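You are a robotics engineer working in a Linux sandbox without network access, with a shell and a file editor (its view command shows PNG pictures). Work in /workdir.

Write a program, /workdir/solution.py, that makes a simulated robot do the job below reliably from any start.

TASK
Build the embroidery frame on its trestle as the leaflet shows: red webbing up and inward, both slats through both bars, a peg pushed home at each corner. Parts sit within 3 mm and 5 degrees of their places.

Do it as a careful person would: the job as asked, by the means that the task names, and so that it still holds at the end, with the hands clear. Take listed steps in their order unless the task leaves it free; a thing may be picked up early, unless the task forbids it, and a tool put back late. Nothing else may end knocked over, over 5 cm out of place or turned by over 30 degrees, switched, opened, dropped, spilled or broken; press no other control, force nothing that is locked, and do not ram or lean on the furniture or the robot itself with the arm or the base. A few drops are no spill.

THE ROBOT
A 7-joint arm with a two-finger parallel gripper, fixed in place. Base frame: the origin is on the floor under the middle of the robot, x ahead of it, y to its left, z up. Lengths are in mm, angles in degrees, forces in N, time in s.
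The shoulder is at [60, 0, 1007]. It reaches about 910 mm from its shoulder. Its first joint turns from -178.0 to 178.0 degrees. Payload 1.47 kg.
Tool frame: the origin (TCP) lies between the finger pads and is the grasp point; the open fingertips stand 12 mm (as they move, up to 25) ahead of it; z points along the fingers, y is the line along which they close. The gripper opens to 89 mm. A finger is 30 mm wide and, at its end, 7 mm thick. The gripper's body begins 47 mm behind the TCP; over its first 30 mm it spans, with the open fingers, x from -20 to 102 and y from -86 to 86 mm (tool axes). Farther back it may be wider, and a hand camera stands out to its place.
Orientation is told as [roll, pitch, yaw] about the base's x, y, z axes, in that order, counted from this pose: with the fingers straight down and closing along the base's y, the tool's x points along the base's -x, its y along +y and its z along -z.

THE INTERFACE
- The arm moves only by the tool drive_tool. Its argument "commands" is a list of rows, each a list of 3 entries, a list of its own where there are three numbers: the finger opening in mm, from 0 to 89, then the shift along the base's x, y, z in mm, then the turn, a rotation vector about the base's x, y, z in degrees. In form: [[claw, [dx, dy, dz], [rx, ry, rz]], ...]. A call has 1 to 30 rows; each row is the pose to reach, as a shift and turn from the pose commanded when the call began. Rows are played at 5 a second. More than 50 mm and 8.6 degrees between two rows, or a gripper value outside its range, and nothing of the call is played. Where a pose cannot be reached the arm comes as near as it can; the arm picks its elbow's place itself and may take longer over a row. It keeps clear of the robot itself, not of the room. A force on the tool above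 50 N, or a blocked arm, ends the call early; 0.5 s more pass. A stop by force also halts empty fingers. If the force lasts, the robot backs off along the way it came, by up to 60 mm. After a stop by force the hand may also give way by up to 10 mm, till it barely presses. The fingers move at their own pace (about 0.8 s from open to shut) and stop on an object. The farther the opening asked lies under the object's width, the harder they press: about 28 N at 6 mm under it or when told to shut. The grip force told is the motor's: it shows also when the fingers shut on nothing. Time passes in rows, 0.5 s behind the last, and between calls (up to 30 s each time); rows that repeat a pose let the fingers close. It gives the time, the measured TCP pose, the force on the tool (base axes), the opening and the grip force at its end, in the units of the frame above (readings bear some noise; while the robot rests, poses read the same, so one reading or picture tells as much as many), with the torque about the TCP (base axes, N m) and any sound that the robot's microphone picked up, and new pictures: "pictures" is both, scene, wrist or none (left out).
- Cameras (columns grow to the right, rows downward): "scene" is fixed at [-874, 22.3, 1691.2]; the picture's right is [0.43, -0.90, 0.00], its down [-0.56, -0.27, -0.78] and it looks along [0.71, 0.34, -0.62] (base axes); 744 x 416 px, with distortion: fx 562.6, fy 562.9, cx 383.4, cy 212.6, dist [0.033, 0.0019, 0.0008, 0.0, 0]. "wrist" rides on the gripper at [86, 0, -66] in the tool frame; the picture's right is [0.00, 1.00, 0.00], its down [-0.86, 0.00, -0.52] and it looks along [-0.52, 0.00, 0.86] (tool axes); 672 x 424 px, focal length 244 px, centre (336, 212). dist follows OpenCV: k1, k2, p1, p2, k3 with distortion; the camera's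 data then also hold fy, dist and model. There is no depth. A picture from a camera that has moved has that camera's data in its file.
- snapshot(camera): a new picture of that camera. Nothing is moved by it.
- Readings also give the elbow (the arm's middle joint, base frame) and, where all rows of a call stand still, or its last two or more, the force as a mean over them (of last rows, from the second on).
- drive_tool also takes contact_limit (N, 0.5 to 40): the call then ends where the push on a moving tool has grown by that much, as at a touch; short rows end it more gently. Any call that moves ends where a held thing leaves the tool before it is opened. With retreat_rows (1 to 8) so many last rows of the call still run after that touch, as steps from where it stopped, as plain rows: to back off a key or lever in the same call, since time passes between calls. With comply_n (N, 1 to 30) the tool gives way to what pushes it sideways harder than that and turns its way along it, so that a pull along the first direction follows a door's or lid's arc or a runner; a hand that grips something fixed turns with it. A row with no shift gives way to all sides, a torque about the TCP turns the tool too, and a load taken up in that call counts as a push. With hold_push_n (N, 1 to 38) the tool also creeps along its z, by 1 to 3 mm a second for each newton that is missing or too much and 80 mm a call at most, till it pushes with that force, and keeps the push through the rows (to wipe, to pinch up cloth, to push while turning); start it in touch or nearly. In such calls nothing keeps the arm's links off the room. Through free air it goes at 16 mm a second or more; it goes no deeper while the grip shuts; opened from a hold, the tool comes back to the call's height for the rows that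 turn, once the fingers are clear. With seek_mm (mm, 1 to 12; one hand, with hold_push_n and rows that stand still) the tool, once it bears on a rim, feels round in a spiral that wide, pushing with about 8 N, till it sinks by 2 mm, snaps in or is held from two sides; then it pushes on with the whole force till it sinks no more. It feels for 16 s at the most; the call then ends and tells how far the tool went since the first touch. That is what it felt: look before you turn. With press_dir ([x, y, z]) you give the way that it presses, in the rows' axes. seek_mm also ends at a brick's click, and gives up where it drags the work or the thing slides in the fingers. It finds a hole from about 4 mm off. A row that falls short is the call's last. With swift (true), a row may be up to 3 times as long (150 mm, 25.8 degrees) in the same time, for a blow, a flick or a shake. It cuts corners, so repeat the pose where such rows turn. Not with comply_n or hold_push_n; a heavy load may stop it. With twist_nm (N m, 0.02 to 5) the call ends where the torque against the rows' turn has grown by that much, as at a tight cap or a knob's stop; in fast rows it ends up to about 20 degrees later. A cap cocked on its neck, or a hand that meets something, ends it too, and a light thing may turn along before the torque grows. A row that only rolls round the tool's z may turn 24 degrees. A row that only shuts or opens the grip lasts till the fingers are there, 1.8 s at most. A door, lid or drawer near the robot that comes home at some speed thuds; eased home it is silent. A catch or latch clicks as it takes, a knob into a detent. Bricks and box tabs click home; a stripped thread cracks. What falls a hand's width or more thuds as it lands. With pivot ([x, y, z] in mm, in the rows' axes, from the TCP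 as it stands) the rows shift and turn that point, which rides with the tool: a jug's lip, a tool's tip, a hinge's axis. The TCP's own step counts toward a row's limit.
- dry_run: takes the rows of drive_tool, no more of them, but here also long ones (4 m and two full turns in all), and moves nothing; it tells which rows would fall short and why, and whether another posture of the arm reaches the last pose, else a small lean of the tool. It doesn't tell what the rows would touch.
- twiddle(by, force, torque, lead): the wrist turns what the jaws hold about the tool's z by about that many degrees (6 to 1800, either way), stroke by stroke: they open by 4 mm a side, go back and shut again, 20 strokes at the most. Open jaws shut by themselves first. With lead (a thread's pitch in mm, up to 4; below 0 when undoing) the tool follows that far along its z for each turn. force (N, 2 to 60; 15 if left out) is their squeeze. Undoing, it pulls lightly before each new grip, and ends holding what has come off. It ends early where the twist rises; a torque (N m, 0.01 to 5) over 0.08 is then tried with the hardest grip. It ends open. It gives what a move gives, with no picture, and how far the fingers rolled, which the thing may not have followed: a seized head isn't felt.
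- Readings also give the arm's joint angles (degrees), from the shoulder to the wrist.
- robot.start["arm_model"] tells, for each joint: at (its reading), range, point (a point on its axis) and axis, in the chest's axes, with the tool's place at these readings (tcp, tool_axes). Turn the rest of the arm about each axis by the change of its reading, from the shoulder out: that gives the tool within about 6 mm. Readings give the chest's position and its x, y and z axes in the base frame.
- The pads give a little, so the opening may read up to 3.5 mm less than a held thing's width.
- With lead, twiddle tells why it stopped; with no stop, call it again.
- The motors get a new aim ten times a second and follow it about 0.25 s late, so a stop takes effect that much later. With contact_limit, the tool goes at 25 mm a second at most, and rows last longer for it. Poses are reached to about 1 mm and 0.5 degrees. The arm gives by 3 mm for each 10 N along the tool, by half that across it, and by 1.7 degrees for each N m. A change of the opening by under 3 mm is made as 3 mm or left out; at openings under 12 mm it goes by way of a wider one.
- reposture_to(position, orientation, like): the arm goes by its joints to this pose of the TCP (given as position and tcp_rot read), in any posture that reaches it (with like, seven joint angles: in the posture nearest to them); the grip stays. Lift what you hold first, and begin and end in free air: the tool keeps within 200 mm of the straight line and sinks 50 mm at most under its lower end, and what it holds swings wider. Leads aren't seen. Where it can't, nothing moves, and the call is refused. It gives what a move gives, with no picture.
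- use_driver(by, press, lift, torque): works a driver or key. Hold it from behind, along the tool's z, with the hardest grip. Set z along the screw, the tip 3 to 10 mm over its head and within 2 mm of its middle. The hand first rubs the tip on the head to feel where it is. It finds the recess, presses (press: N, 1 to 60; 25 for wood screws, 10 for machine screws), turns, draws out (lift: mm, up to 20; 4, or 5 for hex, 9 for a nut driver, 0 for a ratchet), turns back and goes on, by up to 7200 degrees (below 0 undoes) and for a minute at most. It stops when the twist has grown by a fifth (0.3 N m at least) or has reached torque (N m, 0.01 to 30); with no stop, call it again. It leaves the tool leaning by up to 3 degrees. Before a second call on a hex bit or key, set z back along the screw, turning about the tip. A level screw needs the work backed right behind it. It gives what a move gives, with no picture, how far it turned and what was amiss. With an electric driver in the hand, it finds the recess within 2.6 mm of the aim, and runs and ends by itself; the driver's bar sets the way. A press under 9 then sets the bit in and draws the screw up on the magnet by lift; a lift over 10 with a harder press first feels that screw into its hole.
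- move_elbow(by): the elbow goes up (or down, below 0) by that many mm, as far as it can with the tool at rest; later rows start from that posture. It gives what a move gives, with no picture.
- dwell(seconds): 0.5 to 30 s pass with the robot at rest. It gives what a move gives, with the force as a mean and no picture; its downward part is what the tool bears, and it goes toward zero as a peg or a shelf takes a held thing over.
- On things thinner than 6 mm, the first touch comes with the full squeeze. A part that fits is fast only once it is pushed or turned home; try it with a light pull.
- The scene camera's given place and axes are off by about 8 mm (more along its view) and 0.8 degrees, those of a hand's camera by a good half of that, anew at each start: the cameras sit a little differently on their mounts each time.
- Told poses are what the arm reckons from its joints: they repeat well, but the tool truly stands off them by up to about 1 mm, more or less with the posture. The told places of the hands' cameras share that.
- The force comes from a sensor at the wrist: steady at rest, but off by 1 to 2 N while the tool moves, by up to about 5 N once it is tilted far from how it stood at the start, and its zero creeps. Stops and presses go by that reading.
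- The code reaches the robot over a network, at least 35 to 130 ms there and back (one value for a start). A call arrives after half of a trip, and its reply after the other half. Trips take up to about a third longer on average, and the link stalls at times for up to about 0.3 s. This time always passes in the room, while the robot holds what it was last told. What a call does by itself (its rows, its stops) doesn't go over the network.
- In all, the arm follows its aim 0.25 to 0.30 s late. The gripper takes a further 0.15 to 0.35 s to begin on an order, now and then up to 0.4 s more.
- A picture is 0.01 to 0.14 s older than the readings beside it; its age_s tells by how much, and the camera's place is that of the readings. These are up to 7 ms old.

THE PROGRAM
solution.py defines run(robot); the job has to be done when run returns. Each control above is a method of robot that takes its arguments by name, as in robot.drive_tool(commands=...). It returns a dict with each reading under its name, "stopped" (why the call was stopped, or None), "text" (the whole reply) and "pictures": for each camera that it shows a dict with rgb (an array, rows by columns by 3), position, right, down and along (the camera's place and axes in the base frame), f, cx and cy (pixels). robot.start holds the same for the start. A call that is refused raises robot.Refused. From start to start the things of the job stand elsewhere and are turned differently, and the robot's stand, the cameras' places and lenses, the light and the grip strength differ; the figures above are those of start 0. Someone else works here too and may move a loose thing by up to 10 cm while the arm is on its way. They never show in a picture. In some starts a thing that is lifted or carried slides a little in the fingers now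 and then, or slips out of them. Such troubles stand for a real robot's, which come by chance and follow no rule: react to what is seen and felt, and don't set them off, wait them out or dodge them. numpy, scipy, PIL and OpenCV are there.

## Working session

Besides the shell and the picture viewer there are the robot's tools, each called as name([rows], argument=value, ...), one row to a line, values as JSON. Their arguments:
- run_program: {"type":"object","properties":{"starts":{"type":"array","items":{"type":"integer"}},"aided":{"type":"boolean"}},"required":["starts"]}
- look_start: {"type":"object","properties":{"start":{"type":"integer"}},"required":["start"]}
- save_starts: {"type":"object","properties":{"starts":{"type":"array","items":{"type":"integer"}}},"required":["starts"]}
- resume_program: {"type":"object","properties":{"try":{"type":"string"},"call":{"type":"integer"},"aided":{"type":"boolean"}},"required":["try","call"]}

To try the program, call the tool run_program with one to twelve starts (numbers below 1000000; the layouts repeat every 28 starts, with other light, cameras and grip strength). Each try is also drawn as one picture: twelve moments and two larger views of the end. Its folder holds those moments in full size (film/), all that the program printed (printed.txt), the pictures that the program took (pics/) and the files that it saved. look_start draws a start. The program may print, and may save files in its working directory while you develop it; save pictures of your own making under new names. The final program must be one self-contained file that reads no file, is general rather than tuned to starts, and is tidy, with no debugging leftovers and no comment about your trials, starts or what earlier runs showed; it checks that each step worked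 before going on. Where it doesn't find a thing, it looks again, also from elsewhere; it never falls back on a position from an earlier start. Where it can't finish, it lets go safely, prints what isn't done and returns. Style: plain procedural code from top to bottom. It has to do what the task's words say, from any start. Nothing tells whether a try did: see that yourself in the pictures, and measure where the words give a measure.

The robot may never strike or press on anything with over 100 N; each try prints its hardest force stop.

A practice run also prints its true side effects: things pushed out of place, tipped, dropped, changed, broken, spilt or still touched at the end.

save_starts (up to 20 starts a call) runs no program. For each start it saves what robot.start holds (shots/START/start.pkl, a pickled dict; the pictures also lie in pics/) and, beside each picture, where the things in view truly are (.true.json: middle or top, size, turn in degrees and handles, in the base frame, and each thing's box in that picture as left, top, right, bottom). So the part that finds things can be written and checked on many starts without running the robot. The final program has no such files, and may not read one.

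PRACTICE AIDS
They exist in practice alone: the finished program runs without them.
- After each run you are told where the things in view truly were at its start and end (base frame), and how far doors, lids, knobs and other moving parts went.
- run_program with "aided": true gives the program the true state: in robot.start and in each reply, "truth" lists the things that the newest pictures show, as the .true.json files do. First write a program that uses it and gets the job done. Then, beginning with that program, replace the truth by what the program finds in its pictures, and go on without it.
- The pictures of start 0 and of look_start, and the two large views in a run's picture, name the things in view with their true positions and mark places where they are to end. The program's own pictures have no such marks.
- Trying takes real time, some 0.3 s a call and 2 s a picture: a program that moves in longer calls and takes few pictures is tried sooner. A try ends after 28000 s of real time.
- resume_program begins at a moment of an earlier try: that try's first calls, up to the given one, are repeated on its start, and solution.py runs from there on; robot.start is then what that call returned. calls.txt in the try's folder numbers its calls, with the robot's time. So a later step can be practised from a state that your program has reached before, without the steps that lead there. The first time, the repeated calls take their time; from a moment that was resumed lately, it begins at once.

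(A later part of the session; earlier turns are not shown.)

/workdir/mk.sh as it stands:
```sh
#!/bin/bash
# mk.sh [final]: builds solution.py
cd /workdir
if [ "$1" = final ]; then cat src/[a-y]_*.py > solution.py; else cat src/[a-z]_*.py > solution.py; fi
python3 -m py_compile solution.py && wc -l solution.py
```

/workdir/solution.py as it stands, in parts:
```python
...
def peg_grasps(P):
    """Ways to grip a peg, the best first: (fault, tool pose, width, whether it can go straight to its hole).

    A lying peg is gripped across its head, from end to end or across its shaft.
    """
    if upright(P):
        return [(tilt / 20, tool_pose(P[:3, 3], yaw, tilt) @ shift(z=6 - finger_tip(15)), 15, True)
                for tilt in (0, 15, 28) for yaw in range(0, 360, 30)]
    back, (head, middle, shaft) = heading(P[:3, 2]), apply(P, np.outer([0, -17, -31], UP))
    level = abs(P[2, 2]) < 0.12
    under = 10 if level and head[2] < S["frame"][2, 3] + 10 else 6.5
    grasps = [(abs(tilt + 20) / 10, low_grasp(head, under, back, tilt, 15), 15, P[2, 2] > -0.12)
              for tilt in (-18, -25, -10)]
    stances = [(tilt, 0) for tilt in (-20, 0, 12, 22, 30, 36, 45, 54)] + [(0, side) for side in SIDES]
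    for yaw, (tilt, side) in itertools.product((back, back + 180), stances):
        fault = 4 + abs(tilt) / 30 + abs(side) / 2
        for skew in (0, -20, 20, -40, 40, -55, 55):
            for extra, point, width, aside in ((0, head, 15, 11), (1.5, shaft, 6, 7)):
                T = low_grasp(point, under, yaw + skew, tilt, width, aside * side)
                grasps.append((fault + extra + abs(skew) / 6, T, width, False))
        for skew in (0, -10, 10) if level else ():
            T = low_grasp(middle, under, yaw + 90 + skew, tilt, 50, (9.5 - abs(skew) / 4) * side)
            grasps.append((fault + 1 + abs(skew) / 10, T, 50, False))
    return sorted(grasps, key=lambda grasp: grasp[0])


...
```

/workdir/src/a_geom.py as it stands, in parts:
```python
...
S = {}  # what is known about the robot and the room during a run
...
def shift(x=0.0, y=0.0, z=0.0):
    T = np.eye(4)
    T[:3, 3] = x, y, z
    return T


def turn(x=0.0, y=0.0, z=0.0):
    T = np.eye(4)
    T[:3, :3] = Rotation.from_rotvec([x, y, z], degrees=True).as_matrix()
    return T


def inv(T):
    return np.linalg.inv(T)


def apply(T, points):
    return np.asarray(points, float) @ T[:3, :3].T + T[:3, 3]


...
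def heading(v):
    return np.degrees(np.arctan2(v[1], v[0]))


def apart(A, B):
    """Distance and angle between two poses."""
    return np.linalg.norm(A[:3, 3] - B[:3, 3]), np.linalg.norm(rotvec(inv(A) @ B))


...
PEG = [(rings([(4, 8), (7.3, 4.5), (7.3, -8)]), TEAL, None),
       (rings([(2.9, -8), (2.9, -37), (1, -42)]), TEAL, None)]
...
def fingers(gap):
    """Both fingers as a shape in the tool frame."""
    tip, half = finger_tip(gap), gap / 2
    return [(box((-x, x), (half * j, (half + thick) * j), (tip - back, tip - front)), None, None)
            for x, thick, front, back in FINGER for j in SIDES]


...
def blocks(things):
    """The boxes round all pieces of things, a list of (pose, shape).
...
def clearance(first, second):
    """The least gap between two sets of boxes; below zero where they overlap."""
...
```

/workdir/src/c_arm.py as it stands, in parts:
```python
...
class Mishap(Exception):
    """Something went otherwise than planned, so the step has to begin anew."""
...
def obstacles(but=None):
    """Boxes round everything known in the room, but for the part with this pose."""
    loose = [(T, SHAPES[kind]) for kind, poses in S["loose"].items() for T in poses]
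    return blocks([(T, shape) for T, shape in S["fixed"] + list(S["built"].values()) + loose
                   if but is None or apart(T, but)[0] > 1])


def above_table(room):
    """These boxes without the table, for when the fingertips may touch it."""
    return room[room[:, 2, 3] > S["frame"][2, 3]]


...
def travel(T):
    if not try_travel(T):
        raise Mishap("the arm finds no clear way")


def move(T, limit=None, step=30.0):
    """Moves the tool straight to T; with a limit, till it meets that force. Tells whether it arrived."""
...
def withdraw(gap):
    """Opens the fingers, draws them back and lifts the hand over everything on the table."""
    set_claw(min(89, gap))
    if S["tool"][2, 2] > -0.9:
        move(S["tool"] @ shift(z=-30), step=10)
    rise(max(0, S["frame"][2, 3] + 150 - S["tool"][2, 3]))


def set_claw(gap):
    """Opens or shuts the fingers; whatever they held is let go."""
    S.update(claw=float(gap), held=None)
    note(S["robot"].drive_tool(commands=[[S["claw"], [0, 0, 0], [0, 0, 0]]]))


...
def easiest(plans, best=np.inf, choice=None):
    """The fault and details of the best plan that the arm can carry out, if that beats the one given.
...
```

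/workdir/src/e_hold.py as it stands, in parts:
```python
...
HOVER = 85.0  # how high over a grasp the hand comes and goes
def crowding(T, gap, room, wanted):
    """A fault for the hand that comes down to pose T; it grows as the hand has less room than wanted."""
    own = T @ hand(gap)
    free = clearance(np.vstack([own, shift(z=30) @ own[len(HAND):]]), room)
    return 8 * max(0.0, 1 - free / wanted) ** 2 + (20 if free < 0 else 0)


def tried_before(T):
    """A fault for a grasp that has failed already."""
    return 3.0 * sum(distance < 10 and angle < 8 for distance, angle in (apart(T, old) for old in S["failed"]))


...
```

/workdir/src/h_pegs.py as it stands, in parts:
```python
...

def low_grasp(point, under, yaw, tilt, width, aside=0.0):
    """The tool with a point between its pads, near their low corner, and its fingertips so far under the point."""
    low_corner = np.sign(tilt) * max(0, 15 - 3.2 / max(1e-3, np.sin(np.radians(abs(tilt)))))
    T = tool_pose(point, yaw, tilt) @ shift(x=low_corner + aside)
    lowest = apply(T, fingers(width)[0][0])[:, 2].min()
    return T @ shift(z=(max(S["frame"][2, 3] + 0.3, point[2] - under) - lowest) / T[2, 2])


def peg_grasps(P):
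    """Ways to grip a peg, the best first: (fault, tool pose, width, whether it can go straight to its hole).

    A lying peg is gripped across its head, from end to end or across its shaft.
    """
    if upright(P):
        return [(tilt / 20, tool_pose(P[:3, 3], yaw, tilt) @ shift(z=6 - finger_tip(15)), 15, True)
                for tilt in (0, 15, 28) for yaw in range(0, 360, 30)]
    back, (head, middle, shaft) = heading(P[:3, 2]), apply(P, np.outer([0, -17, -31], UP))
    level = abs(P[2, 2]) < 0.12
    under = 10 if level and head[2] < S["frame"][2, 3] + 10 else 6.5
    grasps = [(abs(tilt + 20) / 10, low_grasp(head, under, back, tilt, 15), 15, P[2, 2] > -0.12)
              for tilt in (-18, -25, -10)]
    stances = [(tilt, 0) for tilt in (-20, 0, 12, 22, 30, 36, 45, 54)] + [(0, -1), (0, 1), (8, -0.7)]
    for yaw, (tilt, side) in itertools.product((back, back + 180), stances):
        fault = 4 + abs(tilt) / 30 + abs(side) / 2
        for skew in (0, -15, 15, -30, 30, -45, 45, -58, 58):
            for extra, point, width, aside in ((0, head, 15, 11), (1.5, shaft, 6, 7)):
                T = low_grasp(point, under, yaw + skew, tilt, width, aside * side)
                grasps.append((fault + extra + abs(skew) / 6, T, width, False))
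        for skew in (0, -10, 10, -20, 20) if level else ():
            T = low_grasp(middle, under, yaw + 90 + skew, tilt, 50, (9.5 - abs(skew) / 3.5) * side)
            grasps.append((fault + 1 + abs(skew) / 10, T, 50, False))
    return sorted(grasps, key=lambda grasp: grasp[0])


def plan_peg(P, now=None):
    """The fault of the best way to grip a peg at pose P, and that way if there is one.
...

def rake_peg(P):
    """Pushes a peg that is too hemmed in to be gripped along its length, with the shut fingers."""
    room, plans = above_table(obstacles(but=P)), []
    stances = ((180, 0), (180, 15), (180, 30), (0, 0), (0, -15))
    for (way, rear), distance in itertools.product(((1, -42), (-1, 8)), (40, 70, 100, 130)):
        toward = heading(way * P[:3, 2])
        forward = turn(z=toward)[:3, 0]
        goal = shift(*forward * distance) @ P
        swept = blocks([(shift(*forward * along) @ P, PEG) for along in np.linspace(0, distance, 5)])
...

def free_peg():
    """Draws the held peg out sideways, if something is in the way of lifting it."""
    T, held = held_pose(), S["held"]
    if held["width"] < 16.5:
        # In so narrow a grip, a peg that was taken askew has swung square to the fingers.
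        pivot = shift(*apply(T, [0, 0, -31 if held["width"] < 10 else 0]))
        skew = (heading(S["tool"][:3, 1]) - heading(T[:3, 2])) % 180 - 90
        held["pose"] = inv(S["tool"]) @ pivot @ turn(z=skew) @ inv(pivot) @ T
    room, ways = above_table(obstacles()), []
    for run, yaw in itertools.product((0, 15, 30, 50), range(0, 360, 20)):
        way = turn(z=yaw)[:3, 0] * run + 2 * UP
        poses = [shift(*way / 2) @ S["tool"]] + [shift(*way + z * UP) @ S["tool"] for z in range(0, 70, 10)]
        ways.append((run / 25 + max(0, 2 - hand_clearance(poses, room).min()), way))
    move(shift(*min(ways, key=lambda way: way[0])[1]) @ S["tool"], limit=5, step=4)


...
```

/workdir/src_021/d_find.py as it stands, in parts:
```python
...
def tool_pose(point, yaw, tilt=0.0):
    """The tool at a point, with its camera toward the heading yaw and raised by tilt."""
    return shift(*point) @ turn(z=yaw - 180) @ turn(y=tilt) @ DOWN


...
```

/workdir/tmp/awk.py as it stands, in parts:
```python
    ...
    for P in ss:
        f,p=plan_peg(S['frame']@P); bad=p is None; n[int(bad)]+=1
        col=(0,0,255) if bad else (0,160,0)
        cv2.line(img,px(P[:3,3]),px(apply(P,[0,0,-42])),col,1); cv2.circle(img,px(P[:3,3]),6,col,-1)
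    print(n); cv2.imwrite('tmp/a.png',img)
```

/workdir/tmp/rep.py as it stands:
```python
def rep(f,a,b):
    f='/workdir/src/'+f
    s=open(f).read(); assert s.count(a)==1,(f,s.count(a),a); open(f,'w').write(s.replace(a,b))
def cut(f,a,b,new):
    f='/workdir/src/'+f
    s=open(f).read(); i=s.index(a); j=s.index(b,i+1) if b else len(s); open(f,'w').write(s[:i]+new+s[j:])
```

View /workdir/tmp/a.png

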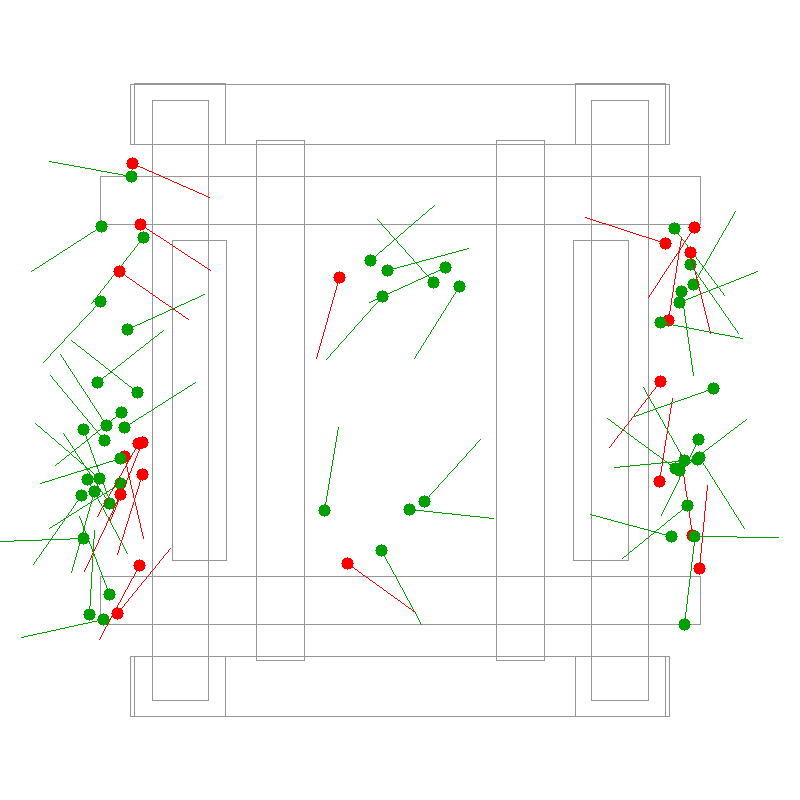

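```bash
cd /workdir; cat > /tmp/e.py <<'EOF'
exec(open('/workdir/tmp/rep.py').read())
rep('h_pegs.py','''(0, -15, 15, -30, 30, -45, 45, -58, 58)''','''(0, -20, 20, -40, 40, -55, 55)''')
rep('h_pegs.py','''(0, -10, 10, -20, 20) if level''','''(0, -10, 10) if level''')
rep('h_pegs.py','''(9.5 - abs(skew) / 3.5) * side''','''(9.5 - abs(skew) / 4) * side''')
cut('h_pegs.py','''def low_grasp(''','''def peg_grasps''','''def low_grasp(point, under, yaw, tilt, width, aside=0.0, roll=0.0):
    """The tool with a point between its pads, near their low corner, and its fingertips so far under the point."""
    low_corner = np.sign(tilt) * max(0, 15 - 3.2 / max(1e-3, np.sin(np.radians(abs(tilt)))))
    T = tool_pose(point, yaw, tilt) @ turn(x=roll) @ shift(x=low_corner + aside)
    lowest = min(apply(T, corners)[:, 2].min() for corners, _, _ in fingers(width)[:2])
    return T @ shift(z=(max(S["frame"][2, 3] + 0.3, point[2] - under) - lowest) / T[2, 2])


''')
cut('h_pegs.py','''def rake_peg(P):''','''def free_peg''','''def plan_rake(P):
    """Where the shut fingers begin and end to push a peg along its length, and where that leaves the peg."""
    room, plans = above_table(obstacles(but=P)), []
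    stances = [(180, 0, 0), (180, 15, 0), (180, 30, 0), (0, 0, 0), (0, -15, 0)]
    stances += [(yaw, 0, roll) for yaw in (0, 180) for roll in (-28, 28)]
    for (way, rear), distance in itertools.product(((1, -42), (-1, 8)), (40, 70, 110)):
        toward = heading(way * P[:3, 2])
        forward = turn(z=toward)[:3, 0]
        goal = shift(*forward * distance) @ P
        swept = blocks([(shift(*forward * along) @ P, PEG) for along in np.linspace(0, distance, 5)])
        if clearance(swept, room) < -3 or (inv(S["frame"]) @ goal)[1, 3] < -150:
            continue
        then = distance / 40 + plan_peg(goal, P)[0]
        for (yaw, tilt, roll), aside in itertools.product(stances, range(-9, 10, 3)):
            point = apply(P, [0, 0, rear]) + apply(turn(z=toward), [-22, aside, 0])
            start = low_grasp(point, 5.5, toward + yaw, tilt, 0, roll=roll)
            poses = [shift(*forward * along) @ start for along in np.linspace(0, distance + abs(rear) + 5, 4)]
            fault = max(crowding(T, 0, room, 2) for T in poses) + tried_before(start)
            if fault < 20:
                plans.append((then + fault + abs(tilt + roll) / 30 + abs(aside) / 6, [start, poses[-1]],
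                              (start, poses[-1], goal)))
    plan = easiest(plans)[1]
    if plan is None:
        raise Mishap("a peg is out of reach")
    return plan


def rake_peg(P):
    """Pushes a peg that is too hemmed in to be gripped to a better place."""
    start, end, goal = plan_rake(P)
    S["failed"].append(start)
    set_claw(0)
    travel(shift(z=HOVER) @ start)
    move(start, limit=4, step=3)
    if apart(S["tool"], start)[0] > 3.5:
        raise Mishap("the fingers met something beside the peg")
    move(end, limit=5, step=5)
    withdraw(0)
    S["loose"]["peg"] = [goal if T is P else T for T in S["loose"]["peg"]]
    return goal


''')
EOF
python3 /tmp/e.py
python3 - <<'EOF'
s=open('/workdir/tmp/awk.py').read()
s=s.replace("""        f,p=plan_peg(S['frame']@P); bad=p is None; n[int(bad)]+=1
        col=(0,0,255) if bad else (0,160,0)
""","""        f,p=plan_peg(S['frame']@P); bad=p is None; n[int(bad)]+=1
        col=(0,0,255) if bad else (0,160,0)
        if bad:
            try: plan_rake(S['frame']@P); col=(255,0,0) if last[0]<28 else (255,0,255)
            except Mishap: pass
""")
open('/workdir/tmp/awk.py','w').write(s)
EOF
time python3 tmp/awk.py open 6 70
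```

```text
[49, 21]
real	1m43.515s
user	1m43.151s
sys	0m0.059s
```

View /workdir/tmp/a.png

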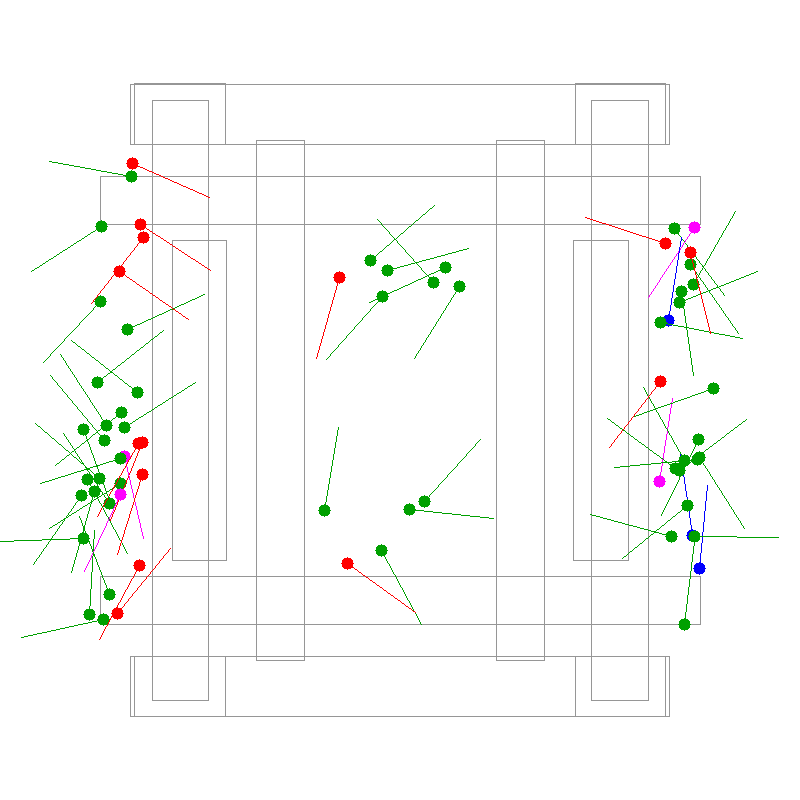

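```bash
cd /workdir; rm -f tmp/resume.txt; cat > tmp/drops.json <<'EOF'
{"28": [["peg",1,3],["peg",4,2]],
 "29": [["peg",1,2,[-150,20,80,90,0,-28]],["peg",4,2,[150,-30,80,90,0,130]],["peg",7,2,[10,60,80,90,0,50]]],
 "31": [["peg",1,2,[150,10,75,90,0,15]],["peg",4,2,[-148,-20,75,90,0,100]],["peg",7,2,[0,-65,75,90,0,90]]],
 "35": [["peg",1,3],["peg",3,3],["peg",5,4]]}
EOF
./mk.sh
```

```text
1731 solution.py
```

run_program(starts=[28,29,31,35], aided=true)

```text
start 28: the program ran to its end; ended at 632 s after 356 calls; force stops 0; side effects: none; picture: runs/025_start28/film.png
truly, at the start (base frame, mm): frame bar middle [187.0, 530.0, 755.0], turned 4.0 degrees; frame slat middle [-263.0, 532.0, 755.0], turned 67.0 degrees; frame bar middle [290.0, 628.0, 755.0], turned -1.0 degrees; frame slat middle [-204.0, 506.0, 755.0], turned 67.0 degrees; corner peg middle [430.0, 416.0, 747.0], turned -147.0 degrees; corner peg middle [347.0, 453.0, 747.0], turned 6.0 degrees; corner peg middle [392.0, 664.0, 747.0], turned -79.0 degrees; corner peg middle [334.0, 502.0, 747.0], turned 138.0 degrees; slat rest middle [-233.0, 519.0, 746.0], turned -23.0 degrees
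truly, at the end (base frame, mm): frame bar middle [-105.0, 536.0, 789.0], turned 0.0 degrees; frame slat middle [0.0, 636.0, 787.0], turned 0.0 degrees; frame bar middle [105.0, 536.0, 789.0], turned -180.0 degrees; frame slat middle [0.0, 437.0, 787.0], turned 180.0 degrees; corner peg middle [109.0, 636.0, 793.0], turned 35.0 degrees; corner peg middle [-110.0, 437.0, 793.0], turned 11.0 degrees; corner peg middle [-110.0, 637.0, 793.0], turned -82.0 degrees; corner peg middle [110.0, 437.0, 793.0], turned -116.0 degrees; slat rest middle [-233.0, 519.0, 746.0], turned -23.0 degrees; leaflet middle [5.0, 856.0, 873.0], turned 7.0 degrees; corner peg block middle [380.0, 536.0, 755.0], turned 0.0 degrees
Trying again: the peg has slipped out of the fingers
Trying again: the peg has slipped out of the fingers
The frame is built.
calls 355 looks 87 cpu 47 ['284', '445']

start 29: the program ran to its end; ended at 767 s after 485 calls; force stops 0; side effects: none; picture: runs/025_start29/film.png
truly, at the start (base frame, mm): frame bar middle [283.0, 521.0, 755.0], turned -2.0 degrees; frame slat middle [-234.0, 493.0, 755.0], turned 76.0 degrees; frame bar middle [381.0, 534.0, 755.0], turned -170.0 degrees; frame slat middle [-172.0, 477.0, 755.0], turned 76.0 degrees; corner peg middle [542.0, 399.0, 747.0], turned 143.0 degrees; corner peg middle [596.0, 419.0, 747.0], turned -11.0 degrees; corner peg middle [580.0, 471.0, 747.0], turned -86.0 degrees; corner peg middle [382.0, 752.0, 747.0], turned 32.0 degrees; corner peg block middle [480.0, 486.0, 755.0], turned 0.0 degrees
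truly, at the end (base frame, mm): frame bar middle [-6.0, 486.0, 789.0], turned 0.0 degrees; frame slat middle [100.0, 587.0, 787.0], turned -180.0 degrees; frame bar middle [206.0, 486.0, 789.0], turned 180.0 degrees; frame slat middle [100.0, 386.0, 787.0], turned 0.0 degrees; corner peg middle [211.0, 587.0, 793.0], turned -111.0 degrees; corner peg middle [-10.0, 587.0, 793.0], turned -99.0 degrees; corner peg middle [73.0, 595.0, 748.0], turned 46.0 degrees; corner peg middle [211.0, 386.0, 793.0], turned 106.0 degrees; leaflet middle [-17.0, 771.0, 873.0], turned 2.0 degrees; slat rest middle [-202.0, 485.0, 746.0], turned -14.0 degrees; corner peg block middle [480.0, 486.0, 755.0], turned 0.0 degrees
Trying again: the peg has slipped out of the fingers
Trying again: the peg has slipped out of the fingers
Trying again: the peg has slipped out of the fingers
Trying again: the peg is no longer where it was
Trying again: the peg is no longer where it was
Trying again: the peg is no longer where it was
Trying again: the peg is no longer where it was
Trying again: the peg is no longer where it was
Trying again: the peg is no longer where it was
Trying again: the peg is no longer where it was
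Trying again: the peg is no longer where it was
Trying again: the peg is no longer where it was
Trying again: the peg is no longer where it was
Trying again: the peg is no longer where it was
Not seen in place: near left peg.
calls 480 looks 122 cpu 63 ['288', '447', '594', '610', '624', '641', '656', '671', '686', '701', '718', '734', '749', '766']

start 31: the program ran to its end; ended at 784 s after 418 calls; force stops 0; side effects: none; picture: runs/025_start31/film.png
truly, at the start (base frame, mm): frame bar middle [223.0, 584.0, 755.0], turned 3.0 degrees; frame slat middle [-251.0, 550.0, 755.0], turned 103.0 degrees; frame bar middle [286.0, 596.0, 755.0], turned 1.0 degrees; frame slat middle [-188.0, 564.0, 755.0], turned 103.0 degrees; corner peg middle [468.0, 581.0, 747.0], turned 110.0 degrees; corner peg middle [422.0, 532.0, 748.0], turned 172.0 degrees; corner peg middle [337.0, 651.0, 747.0], turned 177.0 degrees; corner peg middle [294.0, 799.0, 747.0], turned -2.0 degrees
truly, at the end (base frame, mm): frame bar middle [-105.0, 586.0, 789.0], turned 0.0 degrees; frame slat middle [0.0, 687.0, 787.0], turned 0.0 degrees; frame bar middle [105.0, 586.0, 789.0], turned 180.0 degrees; frame slat middle [0.0, 486.0, 787.0], turned -180.0 degrees; corner peg middle [109.0, 686.0, 793.0], turned 14.0 degrees; corner peg middle [-109.0, 487.0, 793.0], turned 163.0 degrees; corner peg middle [110.0, 487.0, 793.0], turned 91.0 degrees; corner peg middle [-110.0, 686.0, 793.0], turned -120.0 degrees; slat rest middle [-219.0, 557.0, 746.0], turned 13.0 degrees; leaflet middle [-50.0, 885.0, 873.0], turned 9.0 degrees; corner peg block middle [380.0, 586.0, 755.0], turned 0.0 degrees
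Trying again: the peg has slipped out of the fingers
Trying again: the peg has slipped out of the fingers
Trying again: the peg has slipped out of the fingers
The frame is built.
calls 416 looks 100 cpu 72 ['287', '442', '595']

start 35: the program ran to its end; ended at 944 s after 570 calls; force stops 0; side effects: none; picture: runs/025_start35/film.png
truly, at the start (base frame, mm): frame bar middle [323.0, 462.0, 755.0], turned 1.0 degrees; frame slat middle [-232.0, 463.0, 755.0], turned 114.0 degrees; frame bar middle [387.0, 433.0, 755.0], turned 1.0 degrees; frame slat middle [-173.0, 489.0, 755.0], turned 114.0 degrees; corner peg middle [578.0, 291.0, 747.0], turned 84.0 degrees; corner peg middle [464.0, 460.0, 770.0], turned 7.0 degrees; corner peg middle [539.0, 383.0, 747.0], turned 15.0 degrees; corner peg middle [586.0, 412.0, 747.0], turned -15.0 degrees; leaflet middle [20.0, 791.0, 873.0], turned -1.0 degrees; slat rest middle [-203.0, 476.0, 746.0], turned 24.0 degrees; corner peg block middle [461.0, 482.0, 755.0], turned 7.0 degrees
truly, at the end (base frame, mm): frame bar middle [-5.0, 436.0, 789.0], turned 0.0 degrees; frame slat middle [100.0, 537.0, 787.0], turned -180.0 degrees; frame bar middle [205.0, 436.0, 789.0], turned -180.0 degrees; frame slat middle [100.0, 337.0, 787.0], turned 0.0 degrees; corner peg middle [210.0, 336.0, 793.0], turned 104.0 degrees; corner peg middle [453.0, 851.0, 748.0], turned -132.0 degrees; corner peg middle [210.0, 537.0, 793.0], turned -30.0 degrees; corner peg middle [-10.0, 536.0, 793.0], turned -75.0 degrees
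Trying again: the peg has slipped out of the fingers
Trying again: the peg has slipped out of the fingers
Trying again: the peg has slipped out of the fingers
Trying again: no loose peg is to be seen
Trying again: no loose peg is to be seen
Trying again: no loose peg is to be seen
Trying again: no loose peg is to be seen
Trying again: no loose peg is to be seen
Trying again: no loose peg is to be seen
Trying again: no loose peg is to be seen
Trying again: no loose peg is to be seen
Trying again: no loose peg is to be seen
Trying again: no loose peg is to be seen
Trying again: no loose peg is to be seen
Trying again: no loose peg is to be seen
Not seen in place: near left peg.
calls 566 looks 174 cpu 44 ['270', '377', '485', '582', '616', '649', '683', '714', '747', '778', '812', '846', '878', '912', '941']
```

```bash
cd /workdir; echo '{}' > tmp/drops.json
```

```text
(no output)
```

run_program(starts=[30,33,34,36,37,38,39,40,41,43], aided=true)

```text
start 30: the program ran to its end; ended at 630 s after 350 calls; force stops 0; side effects: none; picture: runs/026_start30/film.png
truly, at the start (base frame, mm): frame bar middle [520.0, 350.0, 755.0], turned -60.0 degrees; frame slat middle [162.0, 624.0, 755.0], turned 58.0 degrees; frame bar middle [610.0, 278.0, 755.0], turned -44.0 degrees; frame slat middle [216.0, 590.0, 755.0], turned 58.0 degrees; corner peg middle [558.0, 44.0, 747.0], turned 71.0 degrees; corner peg middle [635.0, 236.0, 747.0], turned 131.0 degrees; corner peg middle [761.0, 270.0, 747.0], turned 66.0 degrees; corner peg middle [798.0, 168.0, 747.0], turned 70.0 degrees; slat rest middle [189.0, 607.0, 746.0], turned -32.0 degrees
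truly, at the end (base frame, mm): frame bar middle [305.0, 525.0, 789.0], turned -45.0 degrees; frame slat middle [449.0, 521.0, 787.0], turned -45.0 degrees; frame bar middle [454.0, 376.0, 789.0], turned 135.0 degrees; frame slat middle [309.0, 379.0, 787.0], turned 135.0 degrees; corner peg middle [528.0, 443.0, 793.0], turned -126.0 degrees; corner peg middle [372.0, 599.0, 793.0], turned -177.0 degrees; corner peg middle [231.0, 457.0, 793.0], turned 36.0 degrees; corner peg middle [387.0, 302.0, 793.0], turned -90.0 degrees; slat rest middle [189.0, 607.0, 746.0], turned -32.0 degrees; leaflet middle [498.0, 746.0, 873.0], turned -40.0 degrees; corner peg block middle [648.0, 181.0, 755.0], turned -45.0 degrees
The frame is built.
calls 348 looks 83 cpu 56 []

start 33: the program ran to its end; ended at 585 s after 320 calls; force stops 0; side effects: none; picture: runs/026_start33/film.png
truly, at the start (base frame, mm): frame bar middle [554.0, 356.0, 755.0], turned -61.0 degrees; frame slat middle [167.0, 729.0, 755.0], turned 29.0 degrees; frame bar middle [584.0, 245.0, 755.0], turned -45.0 degrees; frame slat middle [198.0, 673.0, 755.0], turned 29.0 degrees; corner peg middle [572.0, 165.0, 747.0], turned -42.0 degrees; corner peg middle [586.0, 88.0, 770.0], turned -61.0 degrees; corner peg middle [668.0, 238.0, 747.0], turned 126.0 degrees; corner peg middle [777.0, 391.0, 747.0], turned -62.0 degrees; slat rest middle [183.0, 701.0, 746.0], turned -61.0 degrees
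truly, at the end (base frame, mm): frame bar middle [454.0, 376.0, 789.0], turned 135.0 degrees; frame slat middle [450.0, 521.0, 787.0], turned -45.0 degrees; frame bar middle [305.0, 525.0, 789.0], turned -45.0 degrees; frame slat middle [309.0, 379.0, 787.0], turned -45.0 degrees; corner peg middle [372.0, 598.0, 793.0], turned 76.0 degrees; corner peg middle [527.0, 443.0, 793.0], turned 73.0 degrees; corner peg middle [386.0, 302.0, 793.0], turned -150.0 degrees; corner peg middle [231.0, 457.0, 793.0], turned 61.0 degrees; slat rest middle [183.0, 701.0, 746.0], turned -61.0 degrees; leaflet middle [642.0, 693.0, 873.0], turned -55.0 degrees
The frame is built.
calls 321 looks 79 cpu 49 []

start 34: the program ran to its end; ended at 710 s after 381 calls; force stops 0; side effects: none; picture: runs/026_start34/film.png
truly, at the start (base frame, mm): frame bar middle [584.0, 134.0, 755.0], turned -51.0 degrees; frame slat middle [257.0, 497.0, 755.0], turned 22.0 degrees; frame bar middle [654.0, 104.0, 755.0], turned -45.0 degrees; frame slat middle [281.0, 437.0, 755.0], turned 22.0 degrees; corner peg middle [671.0, -59.0, 747.0], turned -2.0 degrees; corner peg middle [612.0, -23.0, 747.0], turned 176.0 degrees; corner peg middle [848.0, 34.0, 747.0], turned -164.0 degrees; corner peg middle [755.0, 170.0, 747.0], turned -27.0 degrees; corner peg block middle [755.0, 87.0, 755.0], turned -48.0 degrees
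truly, at the end (base frame, mm): frame bar middle [525.0, 234.0, 789.0], turned 135.0 degrees; frame slat middle [379.0, 238.0, 787.0], turned -45.0 degrees; frame bar middle [376.0, 383.0, 789.0], turned -45.0 degrees; frame slat middle [521.0, 379.0, 787.0], turned -45.0 degrees; corner peg middle [443.0, 458.0, 793.0], turned -135.0 degrees; corner peg middle [599.0, 301.0, 793.0], turned -141.0 degrees; corner peg middle [302.0, 316.0, 793.0], turned -30.0 degrees; corner peg middle [457.0, 160.0, 793.0], turned -16.0 degrees; slat rest middle [269.0, 467.0, 746.0], turned -68.0 degrees; leaflet middle [729.0, 460.0, 873.0], turned -36.0 degrees; corner peg block middle [755.0, 87.0, 755.0], turned -48.0 degrees
Trying again: the peg has slipped out of the fingers
The frame is built.
calls 382 looks 93 cpu 66 ['585']

start 36: the program ran to its end; ended at 654 s after 364 calls; force stops 0; side effects: none; picture: runs/026_start36/film.png
truly, at the start (base frame, mm): frame bar middle [483.0, 327.0, 755.0], turned -54.0 degrees; frame slat middle [112.0, 643.0, 755.0], turned 47.0 degrees; frame bar middle [586.0, 221.0, 755.0], turned -48.0 degrees; frame slat middle [159.0, 599.0, 755.0], turned 47.0 degrees; corner peg middle [598.0, 27.0, 747.0], turned -2.0 degrees; corner peg middle [705.0, 62.0, 747.0], turned 70.0 degrees; corner peg middle [655.0, 103.0, 747.0], turned 160.0 degrees; corner peg middle [735.0, 257.0, 747.0], turned -162.0 degrees; corner peg block middle [612.0, 146.0, 755.0], turned -45.0 degrees
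truly, at the end (base frame, mm): frame bar middle [269.0, 490.0, 789.0], turned -45.0 degrees; frame slat middle [415.0, 486.0, 787.0], turned 135.0 degrees; frame bar middle [418.0, 340.0, 789.0], turned 135.0 degrees; frame slat middle [273.0, 345.0, 787.0], turned -45.0 degrees; corner peg middle [492.0, 407.0, 793.0], turned 44.0 degrees; corner peg middle [337.0, 564.0, 793.0], turned 91.0 degrees; corner peg middle [196.0, 422.0, 793.0], turned -2.0 degrees; corner peg middle [351.0, 267.0, 793.0], turned -35.0 degrees; slat rest middle [136.0, 621.0, 746.0], turned -43.0 degrees; leaflet middle [484.0, 729.0, 873.0], turned -47.0 degrees; corner peg block middle [612.0, 146.0, 755.0], turned -45.0 degrees
The frame is built.
calls 365 looks 88 cpu 58 []

start 37: the program ran to its end; ended at 545 s after 318 calls; force stops 0; side effects: none; picture: runs/026_start37/film.png
truly, at the start (base frame, mm): frame bar middle [553.0, 337.0, 755.0], turned -49.0 degrees; frame slat middle [156.0, 663.0, 755.0], turned 52.0 degrees; frame bar middle [592.0, 249.0, 755.0], turned -47.0 degrees; frame slat middle [206.0, 623.0, 755.0], turned 52.0 degrees; corner peg middle [616.0, 63.0, 747.0], turned 91.0 degrees; corner peg middle [761.0, 145.0, 747.0], turned -29.0 degrees; corner peg middle [708.0, 261.0, 770.0], turned -49.0 degrees; corner peg middle [817.0, 314.0, 747.0], turned 13.0 degrees; corner peg block middle [691.0, 246.0, 755.0], turned -49.0 degrees
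truly, at the end (base frame, mm): frame bar middle [454.0, 375.0, 789.0], turned 135.0 degrees; frame slat middle [450.0, 521.0, 787.0], turned 135.0 degrees; frame bar middle [305.0, 525.0, 789.0], turned -45.0 degrees; frame slat middle [309.0, 380.0, 787.0], turned -45.0 degrees; corner peg middle [387.0, 302.0, 793.0], turned -103.0 degrees; corner peg middle [372.0, 598.0, 793.0], turned -134.0 degrees; corner peg middle [528.0, 443.0, 793.0], turned -23.0 degrees; corner peg middle [231.0, 458.0, 793.0], turned 94.0 degrees; slat rest middle [181.0, 643.0, 746.0], turned -38.0 degrees; leaflet middle [695.0, 637.0, 873.0], turned -45.0 degrees; corner peg block middle [691.0, 246.0, 755.0], turned -49.0 degrees
The frame is built.
calls 319 looks 82 cpu 35 []

start 38: the program ran to its end; ended at 657 s after 360 calls; force stops 0; side effects: none; picture: runs/026_start38/film.png
truly, at the start (base frame, mm): frame bar middle [308.0, 528.0, 755.0], turned 8.0 degrees; frame slat middle [-191.0, 502.0, 755.0], turned 79.0 degrees; frame bar middle [390.0, 486.0, 755.0], turned 0.0 degrees; frame slat middle [-129.0, 489.0, 755.0], turned 79.0 degrees; corner peg middle [345.0, 330.0, 747.0], turned 34.0 degrees; corner peg middle [546.0, 507.0, 747.0], turned 178.0 degrees; corner peg middle [438.0, 503.0, 747.0], turned 9.0 degrees; corner peg middle [448.0, 659.0, 747.0], turned 163.0 degrees; corner peg block middle [480.0, 486.0, 755.0], turned 0.0 degrees
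truly, at the end (base frame, mm): frame bar middle [205.0, 486.0, 789.0], turned 180.0 degrees; frame slat middle [100.0, 586.0, 787.0], turned 180.0 degrees; frame bar middle [-5.0, 486.0, 789.0], turned 0.0 degrees; frame slat middle [99.0, 386.0, 787.0], turned 0.0 degrees; corner peg middle [-10.0, 586.0, 793.0], turned -93.0 degrees; corner peg middle [210.0, 586.0, 793.0], turned 15.0 degrees; corner peg middle [-10.0, 386.0, 793.0], turned -11.0 degrees; corner peg middle [210.0, 386.0, 793.0], turned -60.0 degrees; slat rest middle [-160.0, 496.0, 746.0], turned -11.0 degrees; corner peg block middle [480.0, 486.0, 755.0], turned 0.0 degrees; leaflet middle [-8.0, 818.0, 873.0], turned 16.0 degrees
The frame is built.
calls 359 looks 88 cpu 57 []

start 39: the program ran to its end; ended at 586 s after 333 calls; force stops 0; side effects: none; picture: runs/026_start39/film.png
truly, at the start (base frame, mm): frame bar middle [298.0, 527.0, 755.0], turned -175.0 degrees; frame slat middle [-152.0, 531.0, 755.0], turned 99.0 degrees; frame bar middle [403.0, 538.0, 755.0], turned 174.0 degrees; frame slat middle [-89.0, 540.0, 755.0], turned 99.0 degrees; corner peg middle [531.0, 393.0, 747.0], turned -59.0 degrees; corner peg middle [537.0, 476.0, 747.0], turned 175.0 degrees; corner peg middle [537.0, 649.0, 747.0], turned -102.0 degrees; corner peg middle [588.0, 510.0, 747.0], turned -56.0 degrees; corner peg block middle [480.0, 536.0, 755.0], turned 0.0 degrees
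truly, at the end (base frame, mm): frame bar middle [206.0, 536.0, 789.0], turned 180.0 degrees; frame slat middle [101.0, 637.0, 787.0], turned 180.0 degrees; frame bar middle [-5.0, 536.0, 789.0], turned 0.0 degrees; frame slat middle [101.0, 437.0, 787.0], turned -180.0 degrees; corner peg middle [-9.0, 637.0, 793.0], turned -130.0 degrees; corner peg middle [-10.0, 437.0, 793.0], turned -37.0 degrees; corner peg middle [210.0, 436.0, 793.0], turned -137.0 degrees; corner peg middle [211.0, 636.0, 793.0], turned 75.0 degrees; slat rest middle [-121.0, 536.0, 746.0], turned 9.0 degrees; leaflet middle [109.0, 859.0, 873.0], turned -1.0 degrees; corner peg block middle [480.0, 536.0, 755.0], turned 0.0 degrees
Trying again: the bar is no longer where it was
The frame is built.
calls 334 looks 82 cpu 49 ['42']

start 40: the program ran to its end; ended at 793 s after 417 calls; force stops 0; side effects: none; picture: runs/026_start40/film.png
truly, at the start (base frame, mm): frame bar middle [209.0, 581.0, 755.0], turned -10.0 degrees; frame slat middle [-285.0, 566.0, 755.0], turned 97.0 degrees; frame bar middle [290.0, 586.0, 755.0], turned 0.0 degrees; frame slat middle [-221.0, 574.0, 755.0], turned 97.0 degrees; corner peg middle [358.0, 443.0, 747.0], turned 39.0 degrees; corner peg middle [345.0, 549.0, 747.0], turned -172.0 degrees; corner peg middle [334.0, 620.0, 747.0], turned 179.0 degrees; corner peg middle [459.0, 634.0, 747.0], turned -176.0 degrees; corner peg block middle [380.0, 586.0, 755.0], turned 0.0 degrees
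truly, at the end (base frame, mm): frame bar middle [-106.0, 587.0, 789.0], turned 0.0 degrees; frame slat middle [0.0, 687.0, 787.0], turned 0.0 degrees; frame bar middle [105.0, 586.0, 789.0], turned 180.0 degrees; frame slat middle [-1.0, 487.0, 787.0], turned 0.0 degrees; corner peg middle [110.0, 686.0, 793.0], turned 164.0 degrees; corner peg middle [-111.0, 487.0, 793.0], turned -108.0 degrees; corner peg middle [109.0, 487.0, 793.0], turned -123.0 degrees; corner peg middle [-111.0, 687.0, 793.0], turned -90.0 degrees; slat rest middle [-253.0, 570.0, 746.0], turned 7.0 degrees; leaflet middle [-104.0, 894.0, 873.0], turned -10.0 degrees; corner peg block middle [380.0, 586.0, 755.0], turned 0.0 degrees
Trying again: the bar has slipped out of the fingers
Trying again: the slat has slipped out of the fingers
Trying again: the peg has slipped out of the fingers
The frame is built.
calls 415 looks 102 cpu 73 ['51', '173', '386']

start 41: the program ran to its end; ended at 677 s after 401 calls; force stops 0; side effects: none; picture: runs/026_start41/film.png
truly, at the start (base frame, mm): frame bar middle [219.0, 576.0, 755.0], turned -1.0 degrees; frame slat middle [-289.0, 509.0, 755.0], turned 84.0 degrees; frame bar middle [277.0, 558.0, 755.0], turned -2.0 degrees; frame slat middle [-225.0, 502.0, 755.0], turned 84.0 degrees; corner peg middle [333.0, 438.0, 747.0], turned 21.0 degrees; corner peg middle [482.0, 490.0, 747.0], turned -64.0 degrees; corner peg middle [380.0, 508.0, 770.0], turned 0.0 degrees; corner peg middle [363.0, 648.0, 747.0], turned -128.0 degrees; slat rest middle [-257.0, 505.0, 746.0], turned -6.0 degrees; leaflet middle [-103.0, 830.0, 873.0], turned 15.0 degrees
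truly, at the end (base frame, mm): frame bar middle [-106.0, 487.0, 789.0], turned 0.0 degrees; frame slat middle [0.0, 587.0, 787.0], turned 0.0 degrees; frame bar middle [105.0, 486.0, 789.0], turned 180.0 degrees; frame slat middle [0.0, 387.0, 787.0], turned -180.0 degrees; corner peg middle [110.0, 387.0, 793.0], turned -45.0 degrees; corner peg middle [-110.0, 586.0, 793.0], turned -92.0 degrees; corner peg middle [109.0, 587.0, 793.0], turned 29.0 degrees; corner peg middle [-110.0, 386.0, 793.0], turned -107.0 degrees; slat rest middle [-257.0, 505.0, 746.0], turned -6.0 degrees; corner peg block middle [380.0, 486.0, 755.0], turned 0.0 degrees; leaflet middle [-103.0, 830.0, 873.0], turned 15.0 degrees
Trying again: the slat sticks in the bars
The frame is built.
calls 377 looks 97 cpu 51 ['311']

start 43: the program ran to its end; ended at 671 s after 393 calls; force stops 0; side effects: none; picture: runs/026_start43/film.png
truly, at the start (base frame, mm): frame bar middle [549.0, 376.0, 755.0], turned -60.0 degrees; frame slat middle [240.0, 645.0, 755.0], turned 57.0 degrees; frame bar middle [584.0, 231.0, 755.0], turned -46.0 degrees; frame slat middle [294.0, 610.0, 755.0], turned 57.0 degrees; corner peg middle [589.0, 6.0, 747.0], turned 9.0 degrees; corner peg middle [669.0, 79.0, 747.0], turned 19.0 degrees; corner peg middle [800.0, 214.0, 747.0], turned -25.0 degrees; corner peg middle [708.0, 391.0, 747.0], turned 145.0 degrees; slat rest middle [267.0, 628.0, 746.0], turned -33.0 degrees
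truly, at the end (base frame, mm): frame bar middle [304.0, 525.0, 789.0], turned -45.0 degrees; frame slat middle [450.0, 521.0, 787.0], turned 135.0 degrees; frame bar middle [454.0, 376.0, 789.0], turned 135.0 degrees; frame slat middle [308.0, 380.0, 787.0], turned 135.0 degrees; corner peg middle [527.0, 443.0, 793.0], turned -149.0 degrees; corner peg middle [371.0, 599.0, 793.0], turned -117.0 degrees; corner peg middle [386.0, 303.0, 793.0], turned 32.0 degrees; corner peg middle [231.0, 457.0, 793.0], turned 52.0 degrees; slat rest middle [267.0, 627.0, 746.0], turned -33.0 degrees; leaflet middle [705.0, 617.0, 873.0], turned -40.0 degrees; corner peg block middle [648.0, 181.0, 755.0], turned -45.0 degrees
Trying again: the peg has shifted in the fingers
Trying again: the near right peg isn't in its hole
Trying again: the peg is no longer where it was
The frame is built.
calls 390 looks 95 cpu 50 ['437', '464', '492']
```

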